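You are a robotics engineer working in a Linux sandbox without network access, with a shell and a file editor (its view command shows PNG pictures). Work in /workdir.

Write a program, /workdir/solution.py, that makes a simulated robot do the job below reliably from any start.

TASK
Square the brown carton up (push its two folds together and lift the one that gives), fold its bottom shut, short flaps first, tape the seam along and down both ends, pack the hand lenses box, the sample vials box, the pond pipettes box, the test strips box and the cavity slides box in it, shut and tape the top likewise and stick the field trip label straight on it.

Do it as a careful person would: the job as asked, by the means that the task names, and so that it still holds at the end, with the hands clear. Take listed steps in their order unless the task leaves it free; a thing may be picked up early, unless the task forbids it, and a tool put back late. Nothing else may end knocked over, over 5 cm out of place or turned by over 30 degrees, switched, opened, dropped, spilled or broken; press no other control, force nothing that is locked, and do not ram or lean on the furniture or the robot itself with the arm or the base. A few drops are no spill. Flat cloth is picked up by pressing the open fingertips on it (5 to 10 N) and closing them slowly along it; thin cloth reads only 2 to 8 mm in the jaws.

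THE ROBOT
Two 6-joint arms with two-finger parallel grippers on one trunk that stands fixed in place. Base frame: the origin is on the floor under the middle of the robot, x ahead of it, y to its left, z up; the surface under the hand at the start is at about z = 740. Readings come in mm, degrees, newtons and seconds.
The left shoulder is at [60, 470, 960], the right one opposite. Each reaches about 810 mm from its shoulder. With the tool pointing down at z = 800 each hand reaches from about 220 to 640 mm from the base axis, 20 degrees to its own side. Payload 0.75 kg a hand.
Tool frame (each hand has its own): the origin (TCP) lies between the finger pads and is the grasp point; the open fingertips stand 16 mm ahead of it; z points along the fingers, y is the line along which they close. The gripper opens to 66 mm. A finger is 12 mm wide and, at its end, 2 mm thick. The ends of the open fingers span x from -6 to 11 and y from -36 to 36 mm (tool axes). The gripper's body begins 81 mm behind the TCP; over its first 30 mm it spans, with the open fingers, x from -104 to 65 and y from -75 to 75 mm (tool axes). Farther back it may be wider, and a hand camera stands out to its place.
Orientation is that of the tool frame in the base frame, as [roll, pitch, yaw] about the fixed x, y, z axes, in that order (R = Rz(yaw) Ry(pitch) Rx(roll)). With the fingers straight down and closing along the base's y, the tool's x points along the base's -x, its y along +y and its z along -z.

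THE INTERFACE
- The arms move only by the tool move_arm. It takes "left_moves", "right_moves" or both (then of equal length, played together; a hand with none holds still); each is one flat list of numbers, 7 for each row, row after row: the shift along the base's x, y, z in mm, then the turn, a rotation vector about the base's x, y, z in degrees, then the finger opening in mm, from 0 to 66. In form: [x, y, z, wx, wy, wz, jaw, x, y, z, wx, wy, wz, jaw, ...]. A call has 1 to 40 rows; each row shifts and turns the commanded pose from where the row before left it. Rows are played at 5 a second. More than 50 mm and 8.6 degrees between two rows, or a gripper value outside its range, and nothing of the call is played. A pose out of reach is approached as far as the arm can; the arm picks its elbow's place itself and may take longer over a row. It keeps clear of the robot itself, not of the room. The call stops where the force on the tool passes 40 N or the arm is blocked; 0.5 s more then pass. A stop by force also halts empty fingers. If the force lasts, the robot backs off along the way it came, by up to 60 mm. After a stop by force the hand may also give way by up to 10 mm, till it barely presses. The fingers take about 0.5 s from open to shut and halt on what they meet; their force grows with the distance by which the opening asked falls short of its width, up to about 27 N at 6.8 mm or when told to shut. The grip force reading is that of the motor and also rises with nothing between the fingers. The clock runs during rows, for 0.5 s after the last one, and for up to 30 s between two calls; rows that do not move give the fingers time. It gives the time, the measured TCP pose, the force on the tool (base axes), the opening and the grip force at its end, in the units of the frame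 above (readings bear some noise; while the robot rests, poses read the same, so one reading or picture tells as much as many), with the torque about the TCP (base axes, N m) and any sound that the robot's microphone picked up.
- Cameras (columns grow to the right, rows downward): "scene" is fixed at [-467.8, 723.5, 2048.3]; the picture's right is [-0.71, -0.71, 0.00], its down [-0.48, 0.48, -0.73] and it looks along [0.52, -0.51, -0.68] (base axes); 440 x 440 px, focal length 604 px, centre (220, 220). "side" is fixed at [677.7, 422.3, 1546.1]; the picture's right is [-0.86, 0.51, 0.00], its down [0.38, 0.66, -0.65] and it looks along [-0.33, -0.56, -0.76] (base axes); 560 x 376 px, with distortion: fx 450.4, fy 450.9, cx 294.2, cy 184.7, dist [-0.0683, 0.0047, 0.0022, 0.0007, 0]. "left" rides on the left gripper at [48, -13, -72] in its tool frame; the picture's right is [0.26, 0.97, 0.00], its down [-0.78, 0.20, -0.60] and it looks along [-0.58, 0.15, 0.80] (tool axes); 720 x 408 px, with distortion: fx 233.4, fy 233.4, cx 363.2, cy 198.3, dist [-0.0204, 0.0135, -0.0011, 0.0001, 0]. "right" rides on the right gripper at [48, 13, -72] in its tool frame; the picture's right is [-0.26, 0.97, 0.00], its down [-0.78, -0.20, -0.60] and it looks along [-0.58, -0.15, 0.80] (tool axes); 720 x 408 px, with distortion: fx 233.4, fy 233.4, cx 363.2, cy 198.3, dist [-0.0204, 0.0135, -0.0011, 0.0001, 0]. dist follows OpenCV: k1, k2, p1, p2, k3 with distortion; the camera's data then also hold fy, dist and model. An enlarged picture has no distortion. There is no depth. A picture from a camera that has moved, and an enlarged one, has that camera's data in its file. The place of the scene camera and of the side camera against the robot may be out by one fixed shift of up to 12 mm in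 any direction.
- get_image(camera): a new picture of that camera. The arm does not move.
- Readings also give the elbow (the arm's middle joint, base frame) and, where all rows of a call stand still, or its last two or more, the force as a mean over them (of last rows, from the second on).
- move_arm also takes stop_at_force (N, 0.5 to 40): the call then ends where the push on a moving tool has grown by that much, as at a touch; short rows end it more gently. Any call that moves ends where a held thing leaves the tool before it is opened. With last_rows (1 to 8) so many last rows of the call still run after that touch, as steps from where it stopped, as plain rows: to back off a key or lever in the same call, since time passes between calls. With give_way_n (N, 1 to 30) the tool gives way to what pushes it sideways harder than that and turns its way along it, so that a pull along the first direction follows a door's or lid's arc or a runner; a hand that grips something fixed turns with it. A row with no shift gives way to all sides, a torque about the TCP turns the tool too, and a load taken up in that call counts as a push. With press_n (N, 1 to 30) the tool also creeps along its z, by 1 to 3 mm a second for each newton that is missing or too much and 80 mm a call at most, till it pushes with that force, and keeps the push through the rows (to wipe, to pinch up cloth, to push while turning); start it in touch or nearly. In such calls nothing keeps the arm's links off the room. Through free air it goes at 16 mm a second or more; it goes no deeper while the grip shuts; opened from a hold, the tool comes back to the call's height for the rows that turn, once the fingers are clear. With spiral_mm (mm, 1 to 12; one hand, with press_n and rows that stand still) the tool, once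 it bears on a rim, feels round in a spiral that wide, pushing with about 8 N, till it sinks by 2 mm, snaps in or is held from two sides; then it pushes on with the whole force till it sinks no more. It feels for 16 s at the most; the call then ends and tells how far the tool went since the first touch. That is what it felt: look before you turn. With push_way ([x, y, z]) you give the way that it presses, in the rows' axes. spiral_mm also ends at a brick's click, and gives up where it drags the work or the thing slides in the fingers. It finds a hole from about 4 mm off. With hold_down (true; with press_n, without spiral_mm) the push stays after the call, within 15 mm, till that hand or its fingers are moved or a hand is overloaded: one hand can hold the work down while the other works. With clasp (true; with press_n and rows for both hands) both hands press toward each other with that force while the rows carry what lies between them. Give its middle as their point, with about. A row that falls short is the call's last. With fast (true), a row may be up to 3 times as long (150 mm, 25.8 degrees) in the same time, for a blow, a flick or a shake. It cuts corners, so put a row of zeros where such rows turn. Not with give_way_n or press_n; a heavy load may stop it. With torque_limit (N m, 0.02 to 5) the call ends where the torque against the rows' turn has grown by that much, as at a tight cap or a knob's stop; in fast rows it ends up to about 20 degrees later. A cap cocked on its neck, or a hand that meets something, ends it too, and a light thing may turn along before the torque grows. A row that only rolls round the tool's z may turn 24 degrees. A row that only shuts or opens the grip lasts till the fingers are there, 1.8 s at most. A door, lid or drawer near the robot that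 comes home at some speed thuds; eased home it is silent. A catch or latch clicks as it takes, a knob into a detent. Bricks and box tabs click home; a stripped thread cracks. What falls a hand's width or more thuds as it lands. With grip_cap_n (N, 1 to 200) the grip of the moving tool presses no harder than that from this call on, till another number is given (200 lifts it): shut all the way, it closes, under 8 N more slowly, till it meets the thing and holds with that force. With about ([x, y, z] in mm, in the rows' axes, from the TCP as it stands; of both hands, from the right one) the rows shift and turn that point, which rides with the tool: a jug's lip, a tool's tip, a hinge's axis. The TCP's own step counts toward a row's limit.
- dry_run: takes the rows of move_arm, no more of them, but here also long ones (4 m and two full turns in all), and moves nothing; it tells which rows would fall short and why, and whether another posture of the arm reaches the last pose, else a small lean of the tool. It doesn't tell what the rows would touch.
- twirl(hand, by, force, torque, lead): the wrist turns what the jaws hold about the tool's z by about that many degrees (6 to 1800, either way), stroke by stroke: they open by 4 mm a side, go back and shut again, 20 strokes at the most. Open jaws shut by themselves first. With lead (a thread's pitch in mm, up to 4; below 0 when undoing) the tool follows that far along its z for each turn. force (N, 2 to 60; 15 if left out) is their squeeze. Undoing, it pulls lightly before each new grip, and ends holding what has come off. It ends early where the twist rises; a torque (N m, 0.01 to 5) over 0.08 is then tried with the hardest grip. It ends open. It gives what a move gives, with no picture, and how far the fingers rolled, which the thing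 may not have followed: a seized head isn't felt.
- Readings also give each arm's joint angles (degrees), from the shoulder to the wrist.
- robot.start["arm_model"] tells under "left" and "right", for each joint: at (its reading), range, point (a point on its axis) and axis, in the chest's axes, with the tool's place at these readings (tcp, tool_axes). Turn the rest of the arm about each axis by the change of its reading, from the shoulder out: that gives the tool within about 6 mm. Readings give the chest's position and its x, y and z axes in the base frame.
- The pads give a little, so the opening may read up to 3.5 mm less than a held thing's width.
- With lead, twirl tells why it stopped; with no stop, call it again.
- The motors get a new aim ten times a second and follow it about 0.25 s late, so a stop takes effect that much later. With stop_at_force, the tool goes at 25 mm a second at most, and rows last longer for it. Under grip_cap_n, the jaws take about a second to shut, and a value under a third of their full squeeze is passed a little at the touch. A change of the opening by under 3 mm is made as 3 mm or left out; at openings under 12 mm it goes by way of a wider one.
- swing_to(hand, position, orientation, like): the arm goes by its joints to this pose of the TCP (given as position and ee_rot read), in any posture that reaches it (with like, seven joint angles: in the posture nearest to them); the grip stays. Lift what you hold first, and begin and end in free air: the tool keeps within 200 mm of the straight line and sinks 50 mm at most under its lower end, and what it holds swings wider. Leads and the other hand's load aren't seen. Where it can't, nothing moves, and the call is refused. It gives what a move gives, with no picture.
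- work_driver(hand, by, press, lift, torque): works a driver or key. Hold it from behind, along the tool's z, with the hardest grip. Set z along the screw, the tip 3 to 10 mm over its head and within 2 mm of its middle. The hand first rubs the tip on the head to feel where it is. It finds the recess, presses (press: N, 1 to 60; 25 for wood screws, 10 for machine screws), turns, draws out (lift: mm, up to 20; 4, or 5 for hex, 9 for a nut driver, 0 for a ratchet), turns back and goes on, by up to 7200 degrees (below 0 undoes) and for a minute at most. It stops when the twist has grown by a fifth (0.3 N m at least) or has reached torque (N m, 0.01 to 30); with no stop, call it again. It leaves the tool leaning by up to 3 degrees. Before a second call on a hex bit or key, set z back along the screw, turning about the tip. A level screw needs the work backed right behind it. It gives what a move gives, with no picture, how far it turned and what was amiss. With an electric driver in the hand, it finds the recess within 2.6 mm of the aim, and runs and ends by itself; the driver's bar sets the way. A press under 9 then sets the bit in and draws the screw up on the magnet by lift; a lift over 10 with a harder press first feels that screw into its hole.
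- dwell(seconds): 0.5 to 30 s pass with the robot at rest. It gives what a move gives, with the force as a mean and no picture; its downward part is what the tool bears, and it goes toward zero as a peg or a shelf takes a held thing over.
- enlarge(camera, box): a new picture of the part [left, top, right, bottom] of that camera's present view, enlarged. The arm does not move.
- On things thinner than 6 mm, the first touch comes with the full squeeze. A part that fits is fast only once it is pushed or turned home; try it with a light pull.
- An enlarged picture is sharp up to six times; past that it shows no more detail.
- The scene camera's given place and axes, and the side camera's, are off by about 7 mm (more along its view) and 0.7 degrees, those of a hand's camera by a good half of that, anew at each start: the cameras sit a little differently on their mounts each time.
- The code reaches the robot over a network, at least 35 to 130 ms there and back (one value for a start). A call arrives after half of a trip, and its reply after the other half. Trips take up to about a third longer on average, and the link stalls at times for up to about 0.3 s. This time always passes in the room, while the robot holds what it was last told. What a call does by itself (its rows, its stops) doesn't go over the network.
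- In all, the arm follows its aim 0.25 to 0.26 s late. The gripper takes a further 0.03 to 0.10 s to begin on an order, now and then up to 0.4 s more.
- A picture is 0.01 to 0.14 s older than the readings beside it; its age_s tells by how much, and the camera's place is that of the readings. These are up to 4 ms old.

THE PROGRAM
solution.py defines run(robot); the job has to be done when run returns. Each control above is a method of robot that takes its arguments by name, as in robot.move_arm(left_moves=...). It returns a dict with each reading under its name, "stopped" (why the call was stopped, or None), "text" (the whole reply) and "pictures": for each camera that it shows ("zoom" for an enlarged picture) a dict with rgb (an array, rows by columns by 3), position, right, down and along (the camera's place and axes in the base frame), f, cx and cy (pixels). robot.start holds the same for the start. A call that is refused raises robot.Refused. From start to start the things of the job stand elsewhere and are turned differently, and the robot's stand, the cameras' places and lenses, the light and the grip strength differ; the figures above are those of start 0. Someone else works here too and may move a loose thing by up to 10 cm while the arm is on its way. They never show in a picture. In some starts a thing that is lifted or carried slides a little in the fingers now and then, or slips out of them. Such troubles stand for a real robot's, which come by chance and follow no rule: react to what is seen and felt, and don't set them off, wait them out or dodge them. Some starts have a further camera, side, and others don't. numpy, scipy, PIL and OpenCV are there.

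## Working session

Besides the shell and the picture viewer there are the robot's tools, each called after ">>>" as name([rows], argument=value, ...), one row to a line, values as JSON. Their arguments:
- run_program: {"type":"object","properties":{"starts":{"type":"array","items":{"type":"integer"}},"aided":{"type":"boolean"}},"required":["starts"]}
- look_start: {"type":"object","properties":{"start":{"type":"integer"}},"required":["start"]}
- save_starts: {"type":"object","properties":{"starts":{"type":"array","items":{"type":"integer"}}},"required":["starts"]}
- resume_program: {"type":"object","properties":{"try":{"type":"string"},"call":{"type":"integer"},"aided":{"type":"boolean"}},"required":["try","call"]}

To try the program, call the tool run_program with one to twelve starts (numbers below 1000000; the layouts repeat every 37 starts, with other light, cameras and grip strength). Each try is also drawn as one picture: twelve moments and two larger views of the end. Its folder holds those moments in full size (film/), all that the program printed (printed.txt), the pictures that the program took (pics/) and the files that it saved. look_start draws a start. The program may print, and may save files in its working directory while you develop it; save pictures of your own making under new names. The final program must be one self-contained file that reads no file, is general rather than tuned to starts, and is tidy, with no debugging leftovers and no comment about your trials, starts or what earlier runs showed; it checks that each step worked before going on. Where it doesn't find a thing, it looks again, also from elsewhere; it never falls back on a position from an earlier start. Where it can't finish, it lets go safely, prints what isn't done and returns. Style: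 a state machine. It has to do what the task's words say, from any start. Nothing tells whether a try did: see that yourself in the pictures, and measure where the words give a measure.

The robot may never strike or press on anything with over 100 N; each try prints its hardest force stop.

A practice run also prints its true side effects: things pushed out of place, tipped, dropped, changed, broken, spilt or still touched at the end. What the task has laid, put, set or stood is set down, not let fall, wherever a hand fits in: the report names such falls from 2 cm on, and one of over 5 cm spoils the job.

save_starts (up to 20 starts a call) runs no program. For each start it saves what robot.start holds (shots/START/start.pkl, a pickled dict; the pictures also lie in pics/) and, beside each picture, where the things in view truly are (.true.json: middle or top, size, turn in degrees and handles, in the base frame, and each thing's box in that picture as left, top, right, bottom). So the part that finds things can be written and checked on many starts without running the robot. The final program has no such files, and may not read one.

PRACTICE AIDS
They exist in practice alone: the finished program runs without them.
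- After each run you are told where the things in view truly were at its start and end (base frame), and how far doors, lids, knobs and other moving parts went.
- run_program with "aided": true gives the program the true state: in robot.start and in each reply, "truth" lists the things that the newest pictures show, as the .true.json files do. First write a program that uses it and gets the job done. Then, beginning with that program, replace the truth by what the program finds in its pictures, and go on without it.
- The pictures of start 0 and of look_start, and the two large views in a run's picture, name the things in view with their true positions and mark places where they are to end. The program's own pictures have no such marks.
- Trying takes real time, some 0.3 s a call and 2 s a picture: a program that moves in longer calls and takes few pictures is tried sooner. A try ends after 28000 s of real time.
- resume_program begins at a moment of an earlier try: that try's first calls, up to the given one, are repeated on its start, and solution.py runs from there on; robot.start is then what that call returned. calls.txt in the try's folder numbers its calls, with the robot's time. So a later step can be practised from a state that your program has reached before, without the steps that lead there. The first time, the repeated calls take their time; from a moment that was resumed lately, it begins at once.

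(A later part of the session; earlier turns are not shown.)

```bash
cd /workdir && cat src/rig.py src/room.py; cat src/dev.py | head -140
```

```text
HANDS = ("left", "right")
OPEN, SHUT = 66.0, 0.0
TIP = 16.0
TABLE = 740.0
LONGEST_ROW = 47.0, 8.2
FRICTION = vec(0.14, 0.75, 0.35, 0.22, 0.2, 0.17)


class Trouble(Exception):
    """A step has not worked."""


class Arm:
    """One arm: what its motors read, and where it truly is once its offsets are known."""

    def __init__(self, hand, reply):
        self.hand = hand
        self.offsets = np.zeros(6)
        self.mount = np.eye(4)
        self.jaw = OPEN
        self.update(reply)
        self.restart()

    def update(self, reply):
        turn = Rotation.from_euler("xyz", reply[self.hand + "_ee_rot"], degrees=True).as_matrix()
        self.read = pose(turn, reply[self.hand + "_position"])
        rough = np.delete(np.array(reply[self.hand + "_joint angles"], float), 2)
        fine = nearest_posture(self.hand, self.read, rough)
        self.read_joints = fine if fine is not None and np.abs(fine - rough).max() < 0.3 else rough
        self.force = np.array(reply[self.hand + "_force"], float)
        self.width = reply[self.hand + "_grip_width"]
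        self.squeeze = reply[self.hand + "_gripper_force"]

    def restart(self):
        """Takes the place where the arm stands as its command."""
        self.lead = np.zeros(6)
        self.aim = self.read_joints.copy()
        self.sent = self.aim - sag(self.hand, self.aim)
        self.told = forward(self.hand, self.sent)[0]

    def row_to(self, q):
        """The row that takes the command to these joint angles, rounded as the robot rounds it."""
        T = forward(self.hand, q)[0]
        shift, turn = (T - self.told)[:3, 3].round(1), rotvec(T[:3, :3] @ self.told[:3, :3].T).round(2)
        self.sent, self.told = q, pose(from_rotvec(turn) @ self.told[:3, :3], self.told[:3, 3] + shift)
        return [*shift.tolist(), *turn.tolist(), self.jaw]

    @property
    def joints(self):
        return self.read_joints + self.offsets

    @property
    def pose(self):
        return forward(self.hand, self.joints)[0]

    @property
    def goal_joints(self):
        return self.aim + self.offsets

    @property
    def goal(self):
        return forward(self.hand, self.goal_joints)[0]


class Rig:
    """The robot, moved in true poses."""

    def __init__(self, robot):
        self.robot = robot
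        self.arms = {hand: Arm(hand, robot.start) for hand in HANDS}
        self.left, self.right = self.arms["left"], self.arms["right"]
        self.sounds, self.adrift = [], set()

    def call(self, name, **arguments):
        try:
            reply = getattr(self.robot, name)(**arguments)
        except self.robot.Refused as refusal:
            raise Trouble(f"a call was refused: {refusal}") from None
        if "left_position" in reply:
            for arm in self.arms.values():
                arm.update(reply)
        self.sounds += re.findall("[a-z]+", str(reply.get("heard", "")))
        return reply

    def play(self, tracks, **options):
        """Plays lists of joint angles, as the motors count them; it bears with rows that fall a little short."""
        arms, rows = [self.arms[hand] for hand in tracks], []
        last = np.array([arm.sent for arm in arms])
        for ends in map(np.array, zip(*tracks.values())):
            gaps = [gap(forward(hand, a)[0], forward(hand, b)[0]) for hand, a, b in zip(tracks, last, ends)]
            rows += list(np.linspace(last, ends, 2 + int(np.max(np.array(gaps) / LONGEST_ROW)))[1:])
            last = ends
        moves = {arm.hand + "_moves": [arm.row_to(row[k]) for row in rows] for k, arm in enumerate(arms)}
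        played, lacking = 0, 0.0
        while played < len(rows):
            reply = self.call("move_arm", **{key: sum(part[played:played + 40], []) for key, part in moves.items()}, **options)
            why = next((str(value) for key, value in reply.items() if "out of reach" in key), "")
            short = re.search(r"row (\d+).*short by ([\d.]+) mm and ([\d.]+) degrees", why)
            if why or reply["stopped"]:
                lacking += max(float(short[2]), 2 * float(short[3]), 1.0) if short and not reply["stopped"] else np.inf
                self.adrift.update(tracks)
            if lacking > 8:
                for arm in arms:
                    arm.restart()
                raise Trouble(f"a move fell short: {reply['stopped'] or why}")
            played += int(short[1]) if short else 40

    def drive(self, tracks, hold=0, **options):
        """Plays lists of true joint angles, each joint commanded ahead by what its friction costs."""
        sent = {}
        for hand, track in tracks.items():
            arm, rows = self.arms[hand], []
            last = arm.goal_joints
            for q in track + [track[-1]] * hold:
                arm.lead = np.clip(arm.lead + 2 * (q - last), -FRICTION, FRICTION)
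                arm.aim, last = q - arm.offsets, q
                rows.append(arm.aim - sag(hand, q) + arm.lead)
            sent[hand] = rows
        self.play(sent, **options)

    def renew(self, hand):
        """Gives a hand in free air its command anew, since a move that falls short leaves that known only roughly."""
        arm = self.arms[hand]
        self.adrift.discard(hand)
        angles = Rotation.from_matrix(arm.told[:3, :3]).as_euler("xyz", degrees=True)
        self.call("swing_to", hand=hand, position=arm.told[:3, 3].tolist(), orientation=angles.tolist(),
                  like=np.insert(arm.sent, 2, 0).tolist())

    def move(self, left=None, right=None, step=30.0, turn=6.0, jaw=None, hold=0, **options):
        """Straight moves through a pose or a list of poses for each hand, in steps of so many mm and degrees a row."""
        paths = {hand: [p] if isinstance(p, np.ndarray) else list(p)
                 for hand, p in zip(HANDS, (left, right)) if p is not None}
        for hand, opening in (jaw or {}).items():
            self.arms[hand].jaw = float(opening)
            paths.setdefault(hand, [self.arms[hand].goal])
        tracks = {hand: [self.arms[hand].goal_joints] for hand in paths}
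        at = {hand: self.arms[hand].goal for hand in paths}
        for leg in range(max(len(path) for path in paths.values())):
            to = {hand: path[min(leg, len(path) - 1)] for hand, path in paths.items()}
            gaps = np.array([gap(at[hand], to[hand]) for hand in paths]) / (step, turn)
            count = max(1, int(np.ceil(gaps.max() - 1e-6)))
            for hand, track in tracks.items():
                for k in range(1, count + 1):
                    q = nearest_posture(hand, blend(at[hand], to[hand], k / count), track[-1])
                    if q is None or np.any(q < JOINT_LOW - 3) or np.any(q > JOINT_HIGH + 3):
                        raise Trouble(f"the {hand} arm cannot reach {to[hand][:3, 3].round()}")
                    track.append(q)
            at = to
        self.drive({hand: track[1:] for hand, track in tracks.items()}, hold, **options)

    def sweep(self, ways, hold=0):
        """Moves arms by their joints through lists of true postures."""
        tracks = {hand: [self.arms[hand].goal_joints] for hand in ways}
        for ends in zip(*ways.values()):
            count = 1.0
            for (hand, track), end in zip(tracks.items(), ends):
                poses = [forward(hand, q)[0] for q in np.linspace(track[-1], end, 13)]
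                gaps = np.array([gap(A, B) for A, B in zip(poses, poses[1:])]) / (38.0, 6.5)
                count = max(count, 12 * gaps.max(), np.abs(end - track[-1]).max() / 9.0)
            for track, end in zip(tracks.values(), ends):
                track += list(np.linspace(track[-1], end, int(np.ceil(count)) + 1)[1:])
        self.drive({hand: track[1:] for hand, track in tracks.items()}, hold)

    def settle(self, *hands, tries=2, within=1.0):
        """Works off what the hands still lack of their goals."""
        for _ in range(tries):
            tracks = {}
            for hand in hands:
                arm = self.arms[hand]
                if gap(arm.pose, arm.goal)[0] > within:
                    lack = np.clip(arm.goal_joints - arm.joints, -1.5, 1.5)
                    arm.lead = arm.lead + lack
                    tracks[hand] = [arm.sent + lack]
            if not tracks:
                return
            self.play(tracks)

    def grip(self, hand, opening, rows=3, **options):
        arm = self.arms[hand]
        arm.jaw = float(opening)
        self.play({hand: [arm.sent] * rows}, **options)
        return arm.width

    def look(self, camera, box=None):
        if box is None:
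            picture = self.call("get_image", camera=camera)["pictures"][camera]
        else:
            picture = self.call("enlarge", camera=camera, box=[int(v) for v in box])["pictures"]["zoom"]
        return View(picture, self.arms.get(camera))


def block(T, low, high):
    """An obstacle: the box between two corners in the frame T."""
    low, high = np.asarray(low, float), np.asarray(high, float)
    return inverse(T @ pose(None, (low + high) / 2)), (high - low) / 2


def skin(low, high, spacing=30.0):
    """Points on the faces of a box."""
    axes = [np.linspace(a, b, int(np.ceil((b - a) / spacing)) + 1) for a, b in zip(low, high)]
    points = np.array(list(itertools.product(*axes)))
    return points[(np.isclose(points, low) | np.isclose(points, high)).any(1)]


def distances(points, blocks):
    """The distance from each obstacle (rows) to each point; below zero inside one."""
    into, half = map(np.array, zip(*blocks))
    d = np.abs(into[:, :3, :3] @ points.T + into[:, :3, 3:]) - half[..., None]
    return np.sqrt((np.maximum(d, 0) ** 2).sum(1)) + np.minimum(d.max(1), 0)


def clearance(points, blocks):
    return distances(points, blocks).min()


HAND_PARTS = [((-35, -70, -105), (35, 70, -72)), ((35, -30, -85), (65, 30, -58)),
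              ((-110, -25, -135), (-55, 25, -92)), ((-35, -35, -230), (35, 35, -105))]
HAND_SKIN = np.vstack([skin(*part, spacing=24.0) for part in HAND_PARTS])
FIXTURES = [block(np.eye(4), (-500, -1200, 0), (1200, 1200, TABLE)),
            block(np.eye(4), (-300, -700, 0), (183, 700, 842))]


def hand_skin(jaw):
    """Points on a hand, in its tool frame."""
    depth = np.array([0.0, 12.0, 25.0, 45.0, 70.0])
    fingers = [(x, side * y, TIP - d) for d in depth for side in (-1, 1)
               for x in (-0.38 * d, 10 + 0.3 * d) for y in (jaw / 2, jaw / 2 + 1 + min(0.44 * d, 27))]
    return np.vstack([fingers, HAND_SKIN])


def forearm(hand, q):
    _, elbow, wrist = forward(hand, q)
    return pose(frame(wrist - elbow, x=np.cross(Z, wrist - SHOULDER[hand])), elbow)


FOREARM_PART = (-28, -28, -30), (28, 28, FOREARM)
FOREARM_SKIN = skin(*FOREARM_PART, spacing=60.0)


def arm_skin(hand, q, on_tool):
    return np.vstack([apply(forward(hand, q)[0], on_tool), apply(forearm(hand, q), FOREARM_SKIN)])


def arm_blocks(hand, q, jaw):
    T = forward(hand, q)[0]
    fingers = (-20, -jaw / 2 - 20, -72), (28, jaw / 2 + 20, TIP)
    return [block(T, *part) for part in HAND_PARTS + [fingers]] + [block(forearm(hand, q), *FOREARM_PART)]


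def detours(hand, start, end):
    """Ways from one posture to another, the plainest first."""
    def raised(q, by):
        return np.clip(q - vec(0, by, 0, 0, 0, 0), JOINT_LOW + 20, JOINT_HIGH)

    def backed(q, back, up):
        T = forward(hand, q)[0]
        other = nearest_posture(hand, shifted(T, up * Z - back * T[:3, 2]), q)
        return other if other is not None and joint_margin(other) > 0 else q

    for back, up in ((0, 0), (0, 70), (70, 20), (110, 70)):
        a, b = backed(start, back, up), backed(end, back, up)
        yield [start, a, b, end]
        for by in (10, 22, 36):
            yield [start, a, raised((a + b) / 2, by), b, end]
            yield [start, a, raised(a, by), raised(b, by), b, end]
        for by in (0, 15, 30):
            yield [start, a, raised(a, by), raised(PARKED[hand], by), raised(b, by), b, end]


def find_way(hand, start, end, on_tool, blocks):
    """Postures to pass through so that the arm keeps 25 mm from each obstacle, or less near an end that lies close to it."""
    def spare(q):
        return distances(arm_skin(hand, q, on_tool), blocks).min(1)

    ends = [(forward(hand, q)[0][:3, 3], spare(q) - 3) for q in (start, end)]

    def lack(q):
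        """Zero with all the room that is needed, one with the least that will do."""
        at = forward(hand, q)[0][:3, 3]
        needed = np.minimum(*(np.minimum(room + 0.2 * np.linalg.norm(at - place), 25) for place, room in ends))
        return ((needed - spare(q)) / np.maximum(needed - 6, 3)).max()

    best, least = None, 1.0
    for way in detours(hand, start, end):
        way, worst = [b for a, b in zip(way, way[1:]) if np.abs(b - a).max() > 0.01] or [end], -np.inf
        steps = (q for a, b in zip([start] + way, way)
                 for q in np.linspace(a, b, 2 + int(np.abs((b - a) * (1, 1, 0.8, 0.5, 0.5, 0.25)).max() / 2))[1:])
        for q in steps:
            worst = max(worst, lack(q))
            if worst >= least:
                break
        else:
            best, least = way, worst
        if least <= 0:
            break
    if best is None:
        raise Trouble(f"the {hand} hand has no free way")
    if least > 0: log("   tight way", hand, least)  # dev
    return best


PARKED = {"left": vec(15, -30, 115, 0, 80, 0), "right": vec(-5, -30, 115, 0, 80, 0)}
SURVEY = {"left": [(61, 41, 41, 0, 86, 1), (47, 35, 52, 4, 96, 57), (50, -2, 98, -3, 80, 41), (70, 5, 105, -45, 70, -8),
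                   (54, 6, 102, -19, 44, -85), (19, 2, 96, -9, 79, -110), (29, 3, 90, -3, 91, -31), (21, 10, 98, 51, 100, 2),
                   (41, 10, 99, 23, 67, -32), (35, 28, 64, 30, 100, -11)],
          "right": [(-18, -9, 112, -1, 82, -8), (1, 2, 95, -4, 85, -59), (35, -1, 111, -37, 36, -90), (50, 10, 95, -45, 80, -45),
                    (44, -21, 140, -5, 26, 8), (37, -15, 110, -2, 81, 27), (47, 26, 63, 3, 100, 18), (47, 29, 64, 0, 87, 107),
                    (33, 14, 97, 37, 71, 70), (10, 7, 101, 50, 81, 85)]}


import os,pickle,time,json,sys
np.set_printoptions(precision=1,suppress=True,linewidth=220)
LOG=open('log.txt','w',buffering=1); DEV={}
def log(*a,**k): print(*[round(float(x),2) if isinstance(x,(float,np.floating)) else x for x in a],file=LOG,**k)
def things(r):
    t=r['truth']
    if isinstance(t,dict): t=t['things']
    return {x['name'].replace('brown carton ',''):x for x in t}
class DevRig(Rig):
    quiet=True
    def __init__(s,robot):
        robot.start.setdefault('pictures',{}); super().__init__(robot); s.n=0; s.truth=things(robot.start) if robot.start.get('truth') else {}; s.fresh={}; s.reply={}
    def call(s,name,**k):
        s.n+=1; r=super().call(name,**k); s.reply=r
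        if name=='move_arm': s.fresh={}
        if r.get('truth'): s.truth.update(things(r)); s.fresh.update(things(r))
        if name=='move_arm':
            hs=[h for h in HANDS if h+'_moves' in k]
            extra=[f'{a}={v}' for a,v in r.items() if not (a=='heard' and DEV.get('trace')) and not a.startswith(('left_','right_','chest','text','time_s','pictures','stopped','truth')) and 'joints allow' not in a and 'stops so far' not in a]
            if not s.quiet or r['stopped'] or extra: log(s.n,'t%.0f'%r['time_s'],*[f"{h[0]} p{a.pose[:3,3]} e{a.pose[:3,3]-a.goal[:3,3]} F{a.force.round()} w{a.width}" for h in hs for a in [s.arms[h]]],r['stopped'] or '',*extra)
        return r
def flat(v): return {k:x for k,x in v.__dict__.items() if k!='paints'}
def asview(d):
    v=View.__new__(View); v.__dict__.update(cast=np.zeros(2),doubt=.8 if d.get("hand") else 1.5); v.__dict__.update(d); v.paints={}; return v
def ascarton(d):
    if d is None: return None
    c=Carton.__new__(Carton); c.__dict__.update(d); return c
def true_carton(T,guess):
    from scipy.optimize import least_squares
    fl={e:[T.get(f'{k} {e} flap',{}).get('now',a) for k,a in zip(SIDES,guess.flaps[e])] for e in ('bottom','top')}
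    op=[T[k+' wall']['now'] if k!='back' else 180-T[k+' wall']['now'] for k in SIDES[1:] if k+' wall' in T]
    c=guess.but(opening=np.mean(op) if op else guess.opening,**fl)
    def miss(p):
        r=[]
        for k,(W,lo,hi) in c.but(x=p[0],y=p[1],yaw=p[2]).panels().items():
            n='brown carton' if k=='front' else k+' wall' if isinstance(k,str) else f'{k[0]} {k[1]} flap'
            if n in T: r.append(apply(W,(np.array(lo)+hi)/2)-T[n]['centre'])
        return np.ravel(r)
    if len(miss([0,0,0]))<6: return None,0
    f=least_squares(miss,[c.x,c.y,c.yaw]); return c.but(x=f.x[0],y=f.x[1],yaw=f.x[2]),np.abs(f.fun).max()
class DevEyes(Eyes):
    gauge=np.eye(4)
    def look(s,camera,point=None,size=0.):
        v=super().look(camera,point,size)
        if v: v.n=s.rig.n; v.cam=camera; pickle.dump(flat(v),open(f'pics/v{v.n:04d}.pkl','wb'))
        return v
    def T(s):
        G=s.gauge; out={}
        for k,t in s.rig.fresh.items():
            t=dict(t); out[k]=t
            if 'centre' in t: t['centre']=apply(G,t['centre'])
            if 'yaw' in t: t['yaw']+=yaw_of(G)
            if 'handles' in t: t['handles']=apply(G,t['handles'])
        return out
    def q(s,kind,*a):
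        f=s.last; pickle.dump((kind,a,[v.n for v in s.seen],s.T()),open(f'pics/q{s.rig.n:04d}_{len(os.listdir("pics"))}.pkl','wb'))
        return f'#{s.rig.n} '+''.join(v.cam[:2] if not v.hand else v.cam[0].upper() for v in s.seen[-6:])+f' {f.hits} {f.share:.2f} d{f.doubts[:3].max():.1f}'
    def carton(s,guess,**k):
        c=super().carton(guess,**k); tag=s.q('carton',dict(guess.__dict__),k); t,res=true_carton(s.T(),c or guess); F=lambda c:np.round(list(c.upper.values())).astype(int)
        log('   C',tag,*([c.stance[:2],vec(c.x,c.y,c.yaw,c.opening),F(c)] if c else ['NONE']),*(['| err',vec(c.x-t.x,c.y-t.y,c.yaw-t.yaw,c.opening-t.opening),F(t)] if c and t else ['| true',vec(t.x,t.y,t.yaw,t.opening),F(t)] if t else []),'res %.0f'%res if res>5 else '')
        return c
    def lv(s,name,T,tag,per):
        t=s.T().get(name) or (s.rig.truth.get(name) if s.gauge is DevEyes.gauge else None)
        if t and T is not None: s.pairs=getattr(s,'pairs',[])+[(vec(*t['centre']),T[:3,3])]
        log('   '+name[:12],tag,'NONE' if T is None else vec(*T[:3,3],yaw_of(T)),*(['| err',vec(*(T[:3,3]-t['centre']),wrap(yaw_of(T)-t['yaw'],per)),'tilt %s'%t['tilt'] if t.get('tilt') else ''] if t and T is not None else ['| true',t['centre'],t['yaw'],t.get('tilt')] if t else []))
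        return T
    def box(s,name,guess,hiding):
        T=super().box(name,guess,hiding); return s.lv(name+' box',T,s.q('box',name,guess,hiding),180)
    def level_thing(s,kind,guess):
        T=super().level_thing(kind,guess); return s.lv({'gun':'red tape gun','label':'field trip label'}[kind],T,s.q(kind,guess),360)
    def calibrate_fixed(s,parts,points):
        if getattr(s,'pairs',None):
            a,b=(np.array(x)[:,:2] for x in zip(*s.pairs)); A,B=a-a.mean(0),b-b.mean(0); R=rot(Z,np.degrees(np.arctan2((A[:,0]*B[:,1]-A[:,1]*B[:,0]).sum(),(A*B).sum())))
            s.gauge=pose(R,np.append(b.mean(0)-R[:2,:2]@a.mean(0),0)); log('   gauge',yaw_of(s.gauge),apply(s.gauge,(350,-160,0))-(350,-160,0))
        pickle.dump((parts,points),open('pics/parts.pkl','wb')); super().calibrate_fixed(parts,points)
    def true_gun(s):
        t=s.T().get('red tape gun')
        if not t: return None
        I=inverse(s.rig.right.pose); c=apply(I,t['centre']); d=c-apply(I,t['handles'][0])
        sw=np.degrees(np.arctan2(d[0],d[2])); p=np.degrees(np.arcsin(d[1]/np.linalg.norm(d)))-10.4
        return sw,p,pose(gun_in_hand(sw,p)[:3,:3],c)
    def gun_in_hand(s,guess,unsure=False):
        n=super().gun_in_hand(guess,unsure); tag=s.q('hang',guess,unsure,s.rig.right.pose); t=s.true_gun()
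        log('   hang',tag,n,*(['| true',vec(*t[:2]),'roller err',apply(gun_in_hand(*n),GUN_ROLLER)-apply(t[2],GUN_ROLLER)] if t and n is not None else [])); return n
    def box_in_hand(s,hand,name,held):
        H=super().box_in_hand(hand,name,held); tag=s.q('held',hand,name,held,s.rig.arms[hand].pose); t=s.T().get(name+' box'); P=s.rig.arms[hand].pose
        log('   held',tag,'NONE' if H is None else vec(*apply(held@inverse(H),(0,0,0)),*rotvec((held@inverse(H))[:3,:3])),*(['| true',apply(held@inverse(P),t['centre']),t.get('tilt')] if t else [])); return H
    def label_in_hand(s,hand,pinch):
        H=super().label_in_hand(hand,pinch); log('   label held',s.q('lheld',hand,pinch,s.rig.arms[hand].pose),s.last.numbers); return H
    def label_at(s,L):
        T=super().label_at(L); return s.lv('field trip label',T,s.q('lat',L),360)
    def bare_places(s,c):
        s.q('tape',dict(c.__dict__)); return super().bare_places(c)
def side(job,P,size):
    e=job.eyes; return next(filter(None,(e.look(c,np.array(P,float),size) for c in ('side','scene') if c in e.lenses)),None)
def peek(job,size=400,always=False):
    if (DEV.get('peek') or always) and job.carton:
        side(job,job.carton.pose[:3,3]+30*Z,size); T=job.eyes.T(); ab=lambda k:''.join(w[0].upper() if w!='bottom' else 'b' for w in k.split()[:2]).replace('T','t').replace('W','w')
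        log('   PEEK',job.rig.n,' '.join(f"{ab(k)}={v['now']:.0f}" for k,v in sorted(T.items()) if 'now' in v),*[f"{k[:4]}{apply(inverse(job.carton.rim),T[k+' box']['centre'])}t{T[k+' box']['tilt']}" for k in job.packed if k+' box' in T])
def trace_gun(job,stop,B):
    if not DEV.get('trace'): log(*[round(float(x)) for x in stop[:2]])
    if DEV.get('trace'):
        a=job.rig.right; side(job,B[:3,3],700); c,res=true_carton(job.eyes.T(),job.carton); side(job,apply(a.pose,(20,0,140)),330); t=job.eyes.true_gun(); I=inverse(c.rim if c and res<6 else B)
        log(job.rig.n,*[round(float(x)) for x in stop[:4]],'w',a.width,*(['true',vec(*t[:2]),apply(I@a.pose@t[2],GUN_ROLLER)] if t else []),*(['C',vec(*apply(inverse(B),c.rim[:3,3])[:2],c.yaw-yaw_of(B),c.opening),'%.0f'%res] if c else []),*job.rig.sounds[DEV.get('heard',0):]); DEV['heard']=len(job.rig.sounds)
def peek_box(job,hand,name,pick):
    if DEV.get('box'):
        a=job.rig.arms[hand]; job.eyes.look(hand); side(job,pick[:3,3],120); t=job.eyes.T().get(name+' box',{})
        log('   BOX',job.rig.n,'w',a.width,'e',a.pose[:3,3]-pick[:3,3],'F',a.force,'q',a.joints,*(['in tool',apply(inverse(a.pose),t['centre']),t['yaw'],t['tilt']] if t else []))
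def peek_label(job,hand):
    if DEV.get('label',1):
        a=job.rig.arms[hand]; side(job,apply(a.pose,(0,0,40)),230); t=job.eyes.T().get('field trip label',{})
        log('   LABEL',job.rig.n,'w',a.width,'tip',apply(a.pose,FINGERTIP),'e',a.pose[:3,3]-a.goal[:3,3],*([t['centre'],'yaw %.0f'%t['yaw'],'tilt',t['tilt'],t['foot_top_z']] if t else []),*job.rig.sounds); job.rig.sounds.clear()
class Stop(BaseException): pass
def failed(job,state,trouble):
    log('!! TROUBLE',state,job.rig.n,trouble); peek(job,560,True)
    if DEV.get('halt') is not None and sum(job.tries.values())>=DEV['halt']: raise Stop
def mark(job,state):
    g,e=job.rig,job.eyes; log('==',state,g.n,'t%.0f'%g.reply.get('time_s',0))
    if g.n==DEV.get('loaded'): return
    pickle.dump(dict(arms={h:dict(a.__dict__) for h,a in g.arms.items()},n=g.n,truth=g.truth,state=state,job={k:v for k,v in job.__dict__.items() if k not in('rig','eyes','carton')},carton=job.carton and dict(job.carton.__dict__),
        eyes=dict(casts=e.casts,fixes=e.fixes,gauge=e.gauge),lenses={c:{**flat(v),'rgb':None} for c,v in e.lenses.items()}),open(f'state_{g.n}.pkl','wb'))
    if state==DEV.get('stop'): raise Stop
def start(robot,run=None,n=None,state=None,quiet=True,**dev):
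    DEV.update(dev); os.makedirs('pics',exist_ok=True); g=DevRig(robot); g.quiet=quiet; e=DevEyes(g); job=Job(g,e)
    if run:
        d=pickle.load(open(f'/workdir/runs/{run}/state_{n}.pkl','rb')); g.n=DEV['loaded']=n; g.truth=d['truth']
        for h in HANDS: g.arms[h].__dict__.update(d['arms'][h])
        job.__dict__.update(d['job']); job.tries.clear(); job.carton=ascarton(d['carton']); e.__dict__.update(d['eyes']); e.lenses={c:asview(v) for c,v in d['lenses'].items()}; state=state or d['state']
    return job,state or 'survey'
def play(job,state):
    try: job.run(state)
    except Stop: pass
```

```bash
cd /workdir && cat tools/lg.sh; tools/lg.sh 119_start4 0 400 | cut -c1-200 | tail -90
```

```text
#!/bin/bash
# lg.sh RUN a b : log lines between call numbers a and b (states), without box lines
awk -v a=${2:-0} -v b=${3:-99999} '/^==/{n=$3} n>=a && n<=b' /workdir/runs/$1/log.txt | grep -v "^   \(hand l\|sample\|pond\|test s\|cavity\|held\|pick\|put\|shows\|fixed\|gauge\)" | sed 's/np.float64//g; s/  */ /g; s/\[ /[/g; s/(the readings are.*//' | cut -c1-${W:-170}
 C #189 LRscsi 404 0.78 d0.8 ly [352.4 -139. -88.9 75.7] [0 0 0 0] | err [-0.5 0.6 0.1 -0.5] [0 0 0 0] 
 C #199 LRscsi 361 0.94 d0.7 bo [324. -154.4 -90.1 89.9] [2 -1 -1 1] | err [-0.7 0.8 -0.5 0.8] [2 0 0 0] 
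== brace_carton 199 t0
 C #204 LRscsi 438 0.93 d0.6 bo [322.2 -159.2 -90.2 89.1] [2 -1 -3 1] | err [-2.7 -4. -0.8 -0. ] [0 0 0 1] 
 C #214 LRscsi 403 0.95 d0.6 bo [317.8 -160.2 -89.3 82.6] [0 -1 24 2] | err [-2.5 -3. -0.6 -0.2] [-1 0 24 0] 
== fold_short_flaps 214 t0
 C #220 LRscsi 322 0.83 d0.7 bo [318.3 -161.4 -89.8 83.5] [-2 -2 23 2] | err [-2. -4.2 -1. 0.7] [-1 0 24 0] 
 C #228 LRscsi 297 0.83 d0.7 bo [323. -160. -88.9 87.6] [-3 0 100 100] | err [1.5 -2.8 -0.6 0.4] [-2 0 105 100] 
 tip [-1.3 27.7 -26. ]
 C #233 LRscsi 308 0.82 d0.7 bo [325.4 -152.5 -88. 87.7] [-2 -2 98 113] | err [0.6 -2.2 -0.6 0.5] [-2 -2 104 113] 
 C #239 LRscsi 361 0.83 d0.9 bo [327.4 -150.8 -87. 87.2] [-2 -3 99 112] | err [0. -1.8 -0.4 -0. ] [-1 -3 97 112] 
== fold_near_flap 239 t0
 pinch left 2.3
 PEEK 246 Bb=-10 Bt=5 Bw=92 Fb=76 Lb=94 Lw=88 Rb=109 Rw=88
 C #252 LRscsi 376 0.90 d0.7 bo [331.3 -150.1 -86.5 88.9] [76 -2 85 88] | err [-0.1 -1.6 -0.3 0.4] [76 -2 89 88] 
== fold_far_flap 252 t0
 pinch right 2.3
== check_flaps 265 t356
 C #269 LRscsi 338 0.89 d1.0 bo [328.9 -149.6 -87.5 88.7] [89 89 93 89] | err [-0.3 0.6 -0.2 0.7] [90 89 90 90] 
 proud 0.24
== fetch_gun 269 t0
 red tape gun #274 LRscsi 265 0.98 d0.9 [383.4 -569.7 769. -3.5] | err [0.2 -2.6 0. 0.3] 
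 hang #286 LRscsi 280 0.58 d0.5 [23.5 1.3 1. 6.2 3.1] | true [23.6 0.2] roller err [-2. 3.4 1.1]
 hang #291 LRscsi 283 0.59 d0.4 [23.5 1.2 1. 6.3 3.3] | true [23.7 0.1] roller err [-2.5 3.4 0.4]
== tape_left_wall 291 t0
 miss [1.1 0.4 -0.6] [0. 0. 0.] 0 -143 -20
 hang #296 Rscsi 394 0.71 d0.5 [25. -2.9 0.7 8.6 4.7] | true [23.4 -2.2] roller err [3.2 -3.9 -5.2]
 C #300 LRscsi 325 0.74 d0.9 bo [329.5 -151.6 -87.7 88.7] [90 90 90 90] | err [-0.3 -1.3 -0.6 0.7] [90 90 90 90] 
 miss [0.3 -1.9 -0.4] [0.8 0.2 -0.4] 0 -131 -46
 miss [-0.7 -1.6 0.2] [1. -1.1 -0.7] 0 -131 -46
 miss [-2.4 -0.8 0.1] [0.5 -2.2 -0.6] 0 -121 -46
 miss [-1.8 -0.9 0.1] [0.5 -2.8 -0.5] 1 -121 -46
 miss [-1.4 -0.7 0.2] [0.5 -3.4 -0.4] 2 -121 -46
 miss [-1. -0.6 0.3] [0.5 -3.8 -0.3] 3 -121 -46
 miss [-1.1 -0.6 0.3] [0.5 -4.3 -0.1] 3 -121 -46
309 t404 r p[306.6 -37.4 1121.4] e[-11.2 11.9 -5.8] F[7. 22. 3.] w22.9 heard=rip
 miss [-1.4 0.7 0.9] [0.5 -4.7 0.1] 3 -121 -26
310 t407 r p[307.3 -48.7 1137.4] e[-11.1 13.6 -10. ] F[4. 22. 1.] w22.9 heard=rip
 miss [-1.6 0.8 4.2] [0.5 -4.2 0.8] 3 -121 -6
 miss [-0.7 4.4 -2.5] [0.5 -3.6 3.7] 3 -106 23
 miss [1.1 -0.5 -1.8] [0. -0.5 2. ] 0 -91 22
 miss [-0.7 -0.5 -0.5] [0.8 -0.9 0.7] 0 -91 22
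314 t415 r p[309. -91.7 1162.4] e[1.5 1.1 5.9] F[2. 3. 16.] w21.6 heard=rip
 miss [3.3 -2.1 -2.9] [0.3 -1.2 0.4] 0 -90 14
 hang #317 Rscsi 378 0.71 d0.5 [25.7 -0.9 0.4 10.3 4.7] | true [25.2 -0.9] roller err [-0.3 -2.1 -2.7]
 C #321 LRscsi 338 0.76 d0.8 bo [329.6 -151. -87.8 88.7] [90 90 90 90] | err [-0.5 -0.7 -0.5 0.7] [90 90 90 90] 
 roller -89.65 -0.4 14.68
== tape_seam 321 t0
323 t423 r p[307.3 -152.4 1156.4] e[-1.5 1.4 6.6] F[3. 7. 8.] w21.6 heard=rip
 miss [1.2 4.7 -2. ] [2.7 -2.7 0.4] 0 -65 14
324 t426 r p[312.7 -213.8 1143.6] e[-2. 2.5 7. ] F[3. 5. 7.] w21.8 heard=rip
 miss [0.8 1.6 -2.5] [3.5 0.6 0.4] 0 -40 14
325 t428 r p[317.1 -282.1 1122.6] e[-1.3 2. 5.4] F[4. 4. 4.] w22.1 heard=rip, rip
 miss [-2.2 0.4 -1.3] [4.1 1.7 0.4] 0 -10 14
326 t431 r p[319.1 -341. 1099.1] e[-1.2 1.7 4.5] F[2. 3. 4.] w22.6 heard=rip, rip
 miss [-2.5 -0.8 -0.9] [2.5 2. 0.4] 0 20 14
327 t433 r p[321.1 -396.9 1063.3] e[-0. 0.4 -0.3] F[1. 2. 3.] w22.6 heard=rip
 miss [-0.6 2.6 2.4] [0.8 1.4 0.4] 0 48 14
328 t436 r p[325.8 -447.3 1024.1] e[0.7 -0.6 -1.1] F[0. -0. 3.] w22.9 heard=rip, rip
 miss [-1.1 -0.6 2.2] [0.4 3.2 0.4] 0 74 14
== tape_right_wall 329 t437
 hang #334 LRscsi 312 0.48 d0.5 [24.5 6.1 0.3 9. 4.5] | true [23.8 6.4] roller err [0.4 0.6 -1.4]
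 C #338 LRscsi 282 0.66 d1.0 bo [330.3 -151.2 -87.6 88.6] [90 90 90 90] | err [-1. -0.9 -0.3 0.6] [90 90 90 90] 
340 t450 r p[328. -474.8 1004.7] e[-0.2 1.7 -0.8] F[-3. 5. 1.] w22.6 heard=rip
 miss [2.1 0.3 1.2] [-0.4 2.8 0.4] 0 97 14
 miss [-1.6 -4.1 0. ] [1.1 3. 0.4] 0 130 10
 miss [0.5 -0.7 0.2] [-0. 0.1 0.5] 0 130 10
 miss [-0.9 -0.6 0.4] [0.3 -0.4 0.6] 0 129 -15
344 t458 l p[325.5 -28.7 876. ] e[10. 7.4 -6.3] F[-4. 13. 3.] w0.0 r p[326.9 -496.7 969.7] e[1.1 -8.6 -5.2] F[3. -12. -5.] w22.9 heard=rip
 miss [-0.4 -1.3 2.3] [-0.3 -0.8 0.8] 0 121 -29
345 t459 l p[325.2 -29.2 876.1] e[9.7 6.9 -6.2] F[-5. 11. 3.] w0.0 r p[324.9 -480.9 982.7] e[0.5 -8.5 -2.5] F[4. -12. -7.] w22.9 heard=rip
 miss [-0.9 0.1 -1.2] [-0.3 -1.7 2.4] 0 121 -51
 miss [-0.5 -1.6 -2. ] [-0.3 -1.7 1.6] 0 121 -52
347 t464 l p[327.2 -28.4 875.9] e[8.3 5.1 -5.2] F[-2. 5. 3.] w0.0 r p[321.3 -390.8 1067.2] e[1.6 -9.2 -4. ] F[1. -5. -8.] w22.9 heard=snap
 miss [-2.6 -3.2 -2.7] [-0.3 -2.8 0.2] 0 121 -54
 miss [-4. -4.7 -4.9] [-0.3 -5. -1.7] 0 123 -54
== put_gun_back 350 t470
 red tape gun #359 LRscsi 277 0.64 d0.9 [386.2 -571.5 769. -3.2] | err [0. -2.4 0. 0.6] 
== check_tape 359 t0
 C #369 scsiLRscsi 805 0.79 d0.7 bo [334.2 -150.4 -87.9 88.7] [90 90 90 90] | err [-0.7 -0.6 -0.3 0.7] [90 90 90 90] 
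 tape 81 81 81 80 78 77 77 76 76 75 75 75 76 77 77 76 75 74 74 22 23 22 65 63 66
== turn_upright 369 t0
 C #377 LRscsi 327 0.80 d0.7 bo [336. -148. -88.1 88.9] [89 89 90 90] | err [1.1 1.7 -0.5 0.9] [90 90 90 90] 
 C #388 LRscsi 299 0.84 d0.9 up [363.1 -156. -92.3 87. ] [2 -2 -5 0] | err [-1.9 -4.1 -0.7 -1. ] [2 -2 0 0] 
== splay_flaps 388 t0
 C #394 LRscsi 281 0.80 d0.8 up [365. -153.8 -92.1 87.2] [1 -2 1 0] | err [-0.1 -1.8 -0.5 -0.8] [2 -2 0 0] 
 C #401 LRscsi 343 0.81 d0.7 up [363.9 -148. -91.1 88. ] [2 -3 -28 -40] | err [-1. -0.2 -0.3 0. ] [2 -2 -29 -39] 
 tight way right 0.22
 C #407 LRscsi 348 0.81 d0.8 up [365. -149. -91.3 86.6] [0 -1 -30 -39] | err [0.2 -1.2 -0.5 -1.4] [2 -2 -29 -39] 
 C #414 LRscsi 383 0.75 d0.7 up [365.8 -144.2 -90.7 87.9] [-38 -50 -29 -39] | err [0.4 -0.9 0.4 -0.1] [-37 -51 -29 -39] 
```

```bash
cd /workdir && grep -n "== pack_boxes" runs/119_start4/log.txt | head; awk '/^==/{n=$3} n>=414' runs/119_start4/log.txt | sed 's/np.float64//g; s/  */ /g; s/\[ /[/g' | cut -c1-170 | grep -v "^ C \|PEEK" | grep -i "pond\|TROUBLE\|==\|pick\|put\|held" | head -60; cat runs/119_start4/printed.txt | tail -20
```

```text
142:== pack_boxes 414 t0
156:== pack_boxes 457 t0
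170:== pack_boxes 502 t0
181:== pack_boxes 531 t0
193:== pack_boxes 564 t0
205:== pack_boxes 597 t0
217:== pack_boxes 630 t0
229:== pack_boxes 663 t0
== pack_boxes 414 t0
 pick hand lenses [0.6 0.2 -1. ]
 held #425 L 77 0.96 d1.5 [-2.7 -1.3 4.4 0. 0. 0. ] | true [-1.3 -0.1 3.4] 2
 put hand lenses [-0.2 0.6 0.3]
 pick hand lenses [0. -0.3 -1.1]
 held #447 R 53 0.85 d1.3 [0.7 -0. 5.3 0. 0. 0. ] | true [-0.3 -1.7 3.8] 1
 put hand lenses [1.1 -0.1 1.4]
== pack_boxes 457 t0
 pick sample vials [-0.2 -0.5 -0.1]
 held #469 L 74 0.95 d1.7 [0.4 -1.3 2. 0. 0. 0. ] | true [1.7 -0.2 1.1] 1
 put sample vials [-0.8 0.9 -0.4]
 pick sample vials [0.8 -0.8 -0.9]
 held #492 R 73 0.94 d1.2 [-0.1 0.3 2.4 0. 0. 0. ] | true [-1.9 -2.3 -0.2] 1
 put sample vials [-0.3 -1.4 -0.3]
== pack_boxes 502 t0
 pond pipette #507 Lscsi 121 0.83 d0.8 [368.8 148.9 754. 4.8] | err [0.8 -5.3 -5. -0.4] tilt 90
!! TROUBLE pack_boxes 507 the pond pipettes box is not where it was
== take_stock 508 t0
 pond pipette #525 Lscsi 96 0.67 d0.9 [369.9 147.1 754. 4.8] | err [1.9 -7.1 -5. -0.4] tilt 90
== splay_flaps 531 t0
== pack_boxes 531 t0
 pond pipette #535 Lscsi 110 0.89 d0.8 [368.4 150.1 754. 4.9] | err [0.4 -4.2 -5. -0.3] tilt 90
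 pick pond pipettes [-0.9 -0.1 -1.6]
!! TROUBLE pack_boxes 538 the pond pipettes box is not in the jaws
== take_stock 539 t0
 pond pipette #558 Lscsi 95 0.66 d0.9 [370.4 145. 754. 5. ] | err [1.4 -7.2 -5. -0.2] tilt 90
== splay_flaps 564 t0
== pack_boxes 564 t0
 pond pipette #568 Lscsi 105 0.88 d0.8 [369.5 148.1 754. 5.1] | err [0.6 -4.1 -5. -0.1] tilt 90
 pick pond pipettes [1.7 0.4 -1. ]
!! TROUBLE pack_boxes 571 the pond pipettes box is not in the jaws
== take_stock 572 t0
 pond pipette #591 Lscsi 94 0.65 d1.0 [370.8 143. 754. 5.1] | err [1.9 -7.2 -5. -0.1] tilt 90
== splay_flaps 597 t0
== pack_boxes 597 t0
 pond pipette #601 Lscsi 104 0.85 d0.9 [369.1 145.9 754. 5.1] | err [0.2 -4.3 -5. -0.1] tilt 90
 pick pond pipettes [-1.1 1. -1.2]
!! TROUBLE pack_boxes 604 the pond pipettes box is not in the jaws
== take_stock 605 t0
 pond pipette #624 Lscsi 94 0.65 d1.0 [371.1 140.9 754. 5.3] | err [1.2 -7.3 -5. 0. ] tilt 90
== splay_flaps 630 t0
== pack_boxes 630 t0
 pond pipette #634 Lscsi 104 0.85 d0.9 [369.2 143.6 754. 5.3] | err [-0.8 -4.6 -5. 0.1] tilt 90
 pick pond pipettes [-0.3 -0.5 -1.4]
!! TROUBLE pack_boxes 637 the pond pipettes box is not in the jaws
== take_stock 638 t0
 pond pipette #657 Lscsi 95 0.66 d1.0 [370.9 138.3 754. 4.9] | err [1. -7.9 -5. -0.4] tilt 90
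== splay_flaps 663 t0
== pack_boxes 663 t0
 pond pipette #667 Lscsi 108 0.87 d0.9 [369.3 141. 754. 4.8] | err [-0.6 -5.1 -5. -0.4] tilt 90
 pick pond pipettes [0.3 0.4 -1.2]
!! TROUBLE pack_boxes 671 the pond pipettes box is not in the jaws
== give_up 672 t0
drag_carton: the flat carton does not follow the hand
pack_boxes: the pond pipettes box is not where it was
pack_boxes: the pond pipettes box is not in the jaws
pack_boxes: the pond pipettes box is not in the jaws
pack_boxes: the pond pipettes box is not in the jaws
pack_boxes: the pond pipettes box is not in the jaws
pack_boxes: the pond pipettes box is not in the jaws
Not done: pack the pond pipettes box, pack the test strips box, pack the cavity slides box, fold the top shut, tape the top, stick the label on straight
```

```bash
cd /workdir && sed 's/np.float64//g; s/  */ /g; s/\[ /[/g' runs/119_start4/log.txt | cut -c1-170 | head -70
```

```text
== survey 0 t0
 cal 3535 0.19 0.95
 C #32 LRLRLR 2340 0.99 d0.3 ly [406.6 -216.5 -72.8 2. ] [0 0 0 0] | err [-0.6 -4. -0.7 0. ] [0 0 0 0] 
 hand lenses #32 LRLRLR 555 0.99 d0.5 [316.3 52.8 756. 18.6] | err [2.3 -2.2 0. -0.4] 
 sample vials #32 LRLRLR 438 0.85 d0.6 [543.5 148.2 757. 13.2] | err [4.5 -4.8 0. -0.8] 
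 pond pipette #32 LRLRLR 524 0.95 d0.4 [364.9 173.7 754. 7.8] | err [3.9 -2.3 0. -1.2] 
 test strips #32 LRLRLR 252 0.88 d0.7 [385.8 285.2 753. 51.1] | err [5.8 -1.8 0. -0.9] 
 cavity slide #32 LRLRLR 517 0.95 d0.6 [494. 36.1 751. -152.1] | err [2. -2.9 0. -1.1] 
 red tape gun #32 LRLRLR 561 0.69 d0.6 [383.2 -569.2 769. -3.3] | err [-5.8 -5.2 0. -0.3] 
 field trip l #32 LRLRLR 463 0.42 d0.6 [597.4 -73.3 816.5 -79.6] | err [1.4 -7.3 1.5 -0.6] 
 mat [349.4 -206.6 -0.7 741. ] 2034 0.68 [573, 740, 805, 812, 903, 1006, 2028, 2030, 2034]
 gauge -0.78 [-0.3 -2.6 0. ]
 fixed scene [-13.6 -12.1 13.2 1. 10.6 1.7] 855 0.91 [1.8 2.5 0.9 2. 1.1 1.6]
 fixed side [9.4 -4.5 23.7 -4.6 9.6 7.2] 1169 0.9 [1.4 1.8 1. 1.5 0.8 1.6]
== clear_site 38 t0
 hand lenses #42 Lscsi 117 0.95 d0.8 [316.3 53.4 756. 18.6] | err [-0.3 0.5 0. 0.4] 
 pick hand lenses [0.2 0.3 -2. ]
 held #49 L 77 0.96 d1.6 [1.5 -1. -0.5 0. 0. 0. ] | true [1.4 -0.3 -3.5] 0
 put hand lenses [1. 0.9 2.8]
 hand lenses #57 Lscsi 148 1.00 d0.8 [516.1 272.8 756. 156.6] | err [0.5 1.6 0. -0.6] 
 cavity slide #61 Lscsi 125 0.97 d0.7 [494.7 36.2 751. -152.2] | err [0.3 1.7 0. -0.5] 
 pick cavity slides [1.1 2.6 -0.4]
 held #68 L 60 1.00 d2.3 [3.9 0.1 2.8 0. 0. 0. ] | true [4.1 -0.5 3.3] 6
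 put cavity slides [-1.5 1.6 -2.4]
 cavity slide #76 Lscsi 111 0.93 d0.8 [274.6 312.7 751. 144.1] | err [-0.5 1.2 0. -0.1] 
== drag_carton 77 t117
 C #82 LRscsi 388 0.98 d0.7 ly [407.5 -217.1 -73. 2. ] [0 0 0 0] | err [1.3 -1.6 -0.1 0. ] [0 0 0 0] 
 C #90 LRscsi 373 0.93 d0.7 ly [362.1 -198.1 -77.5 2. ] [0 0 0 0] | err [0.9 -1. 0.1 0. ] [0 0 0 0] 
 C #95 LRscsi 357 0.96 d0.7 ly [362. -198.6 -77.6 2. ] [0 0 0 0] | err [0.7 -1.5 -0.1 0. ] [0 0 0 0] 
 C #103 LRscsi 404 0.99 d0.7 ly [353.9 -197.5 -82.1 2. ] [0 0 0 0] | err [0.9 -1.2 -0.1 0. ] [0 0 0 0] 
 C #108 LRscsi 383 0.98 d0.7 ly [354. -197.8 -82.1 2. ] [0 0 0 0] | err [0.8 -1.4 -0.2 0. ] [0 0 0 0] 
 C #116 LRscsi 381 0.98 d0.7 ly [356.3 -195.1 -81.7 2. ] [0 0 0 0] | err [0.7 -1.4 -0. 0. ] [0 0 0 0] 
 C #121 LRscsi 367 0.98 d0.7 ly [356.7 -195.2 -81.7 2. ] [0 0 0 0] | err [0.9 -1.5 -0.2 0. ] [0 0 0 0] 
 C #129 LRscsi 387 0.98 d0.7 ly [354.3 -198. -87.7 2. ] [0 0 0 0] | err [0.7 -1.5 0.1 0. ] [0 0 0 0] 
!! TROUBLE drag_carton 129 the flat carton does not follow the hand
 PEEK 130 Bb=0 Bt=0 Bw=178 Fb=0 Ft=0 Lb=0 Lt=0 Lw=2 Rb=-0 Rw=2
== take_stock 130 t0
 C #136 Lscsi 364 0.98 d1.0 ly [354.6 -198.6 -87.7 1.8] [0 0 0 0] | err [1. -2.2 0. -0.2] [0 0 0 0] 
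 C #142 LRscsi 570 0.94 d0.6 ly [353.7 -197.1 -87.6 2.2] [0 0 0 0] | err [0. -0.6 0.2 0.2] [0 0 0 0] 
 hand lenses #147 Lscsi 156 0.96 d0.8 [516.8 272. 756. 156.9] | err [1.2 0.8 0. -0.4] 
 sample vials #150 Lscsi 124 0.91 d0.9 [544.4 147.3 757. 13.4] | err [1.4 -0.5 0. 0.2] 
 pond pipette #153 Lscsi 138 0.95 d0.8 [365.4 172.4 754. 7.7] | err [0.1 -0.9 0. -0.6] 
 test strips #156 Lscsi 118 0.98 d0.8 [386. 284.5 753. 50.9] | err [0.2 0.5 0. -0.3] 
 cavity slide #159 Lscsi 89 0.97 d0.9 [274.4 312.7 751. 143.9] | err [-0.8 1.2 0. -0.3] 
== clear_site 159 t0
== drag_carton 159 t0
== open_carton 159 t0
 C #165 LRscsi 349 0.94 d0.8 ly [354.5 -196.4 -87.7 2.2] [0 0 0 0] | err [0.8 0. 0.1 0.2] [0 0 0 0] 
 span 351.03 350.87 12.06 4.09 7.36
 C #183 LRscsi 424 0.81 d0.7 ly [352.9 -141.4 -89.1 77.7] [0 0 0 0] | err [0.2 -1.7 0. 1.5] [0 0 0 0] 
== stand_bottom_up 183 t0
 C #189 LRscsi 404 0.78 d0.8 ly [352.4 -139. -88.9 75.7] [0 0 0 0] | err [-0.5 0.6 0.1 -0.5] [0 0 0 0] 
 C #199 LRscsi 361 0.94 d0.7 bo [324. -154.4 -90.1 89.9] [2 -1 -1 1] | err [-0.7 0.8 -0.5 0.8] [2 0 0 0] 
== brace_carton 199 t0
 C #204 LRscsi 438 0.93 d0.6 bo [322.2 -159.2 -90.2 89.1] [2 -1 -3 1] | err [-2.7 -4. -0.8 -0. ] [0 0 0 1] 
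 C #214 LRscsi 403 0.95 d0.6 bo [317.8 -160.2 -89.3 82.6] [0 -1 24 2] | err [-2.5 -3. -0.6 -0.2] [-1 0 24 0] 
== fold_short_flaps 214 t0
 C #220 LRscsi 322 0.83 d0.7 bo [318.3 -161.4 -89.8 83.5] [-2 -2 23 2] | err [-2. -4.2 -1. 0.7] [-1 0 24 0] 
 C #228 LRscsi 297 0.83 d0.7 bo [323. -160. -88.9 87.6] [-3 0 100 100] | err [1.5 -2.8 -0.6 0.4] [-2 0 105 100] 
 tip [-1.3 27.7 -26. ]
 C #233 LRscsi 308 0.82 d0.7 bo [325.4 -152.5 -88. 87.7] [-2 -2 98 113] | err [0.6 -2.2 -0.6 0.5] [-2 -2 104 113] 
 C #239 LRscsi 361 0.83 d0.9 bo [327.4 -150.8 -87. 87.2] [-2 -3 99 112] | err [0. -1.8 -0.4 -0. ] [-1 -3 97 112] 
== fold_near_flap 239 t0
 pinch left 2.3
 PEEK 246 Bb=-10 Bt=5 Bw=92 Fb=76 Lb=94 Lw=88 Rb=109 Rw=88
 C #252 LRscsi 376 0.90 d0.7 bo [331.3 -150.1 -86.5 88.9] [76 -2 85 88] | err [-0.1 -1.6 -0.3 0.4] [76 -2 89 88] 
== fold_far_flap 252 t0
 pinch right 2.3
== check_flaps 265 t356
 C #269 LRscsi 338 0.89 d1.0 bo [328.9 -149.6 -87.5 88.7] [89 89 93 89] | err [-0.3 0.6 -0.2 0.7] [90 89 90 90] 
```

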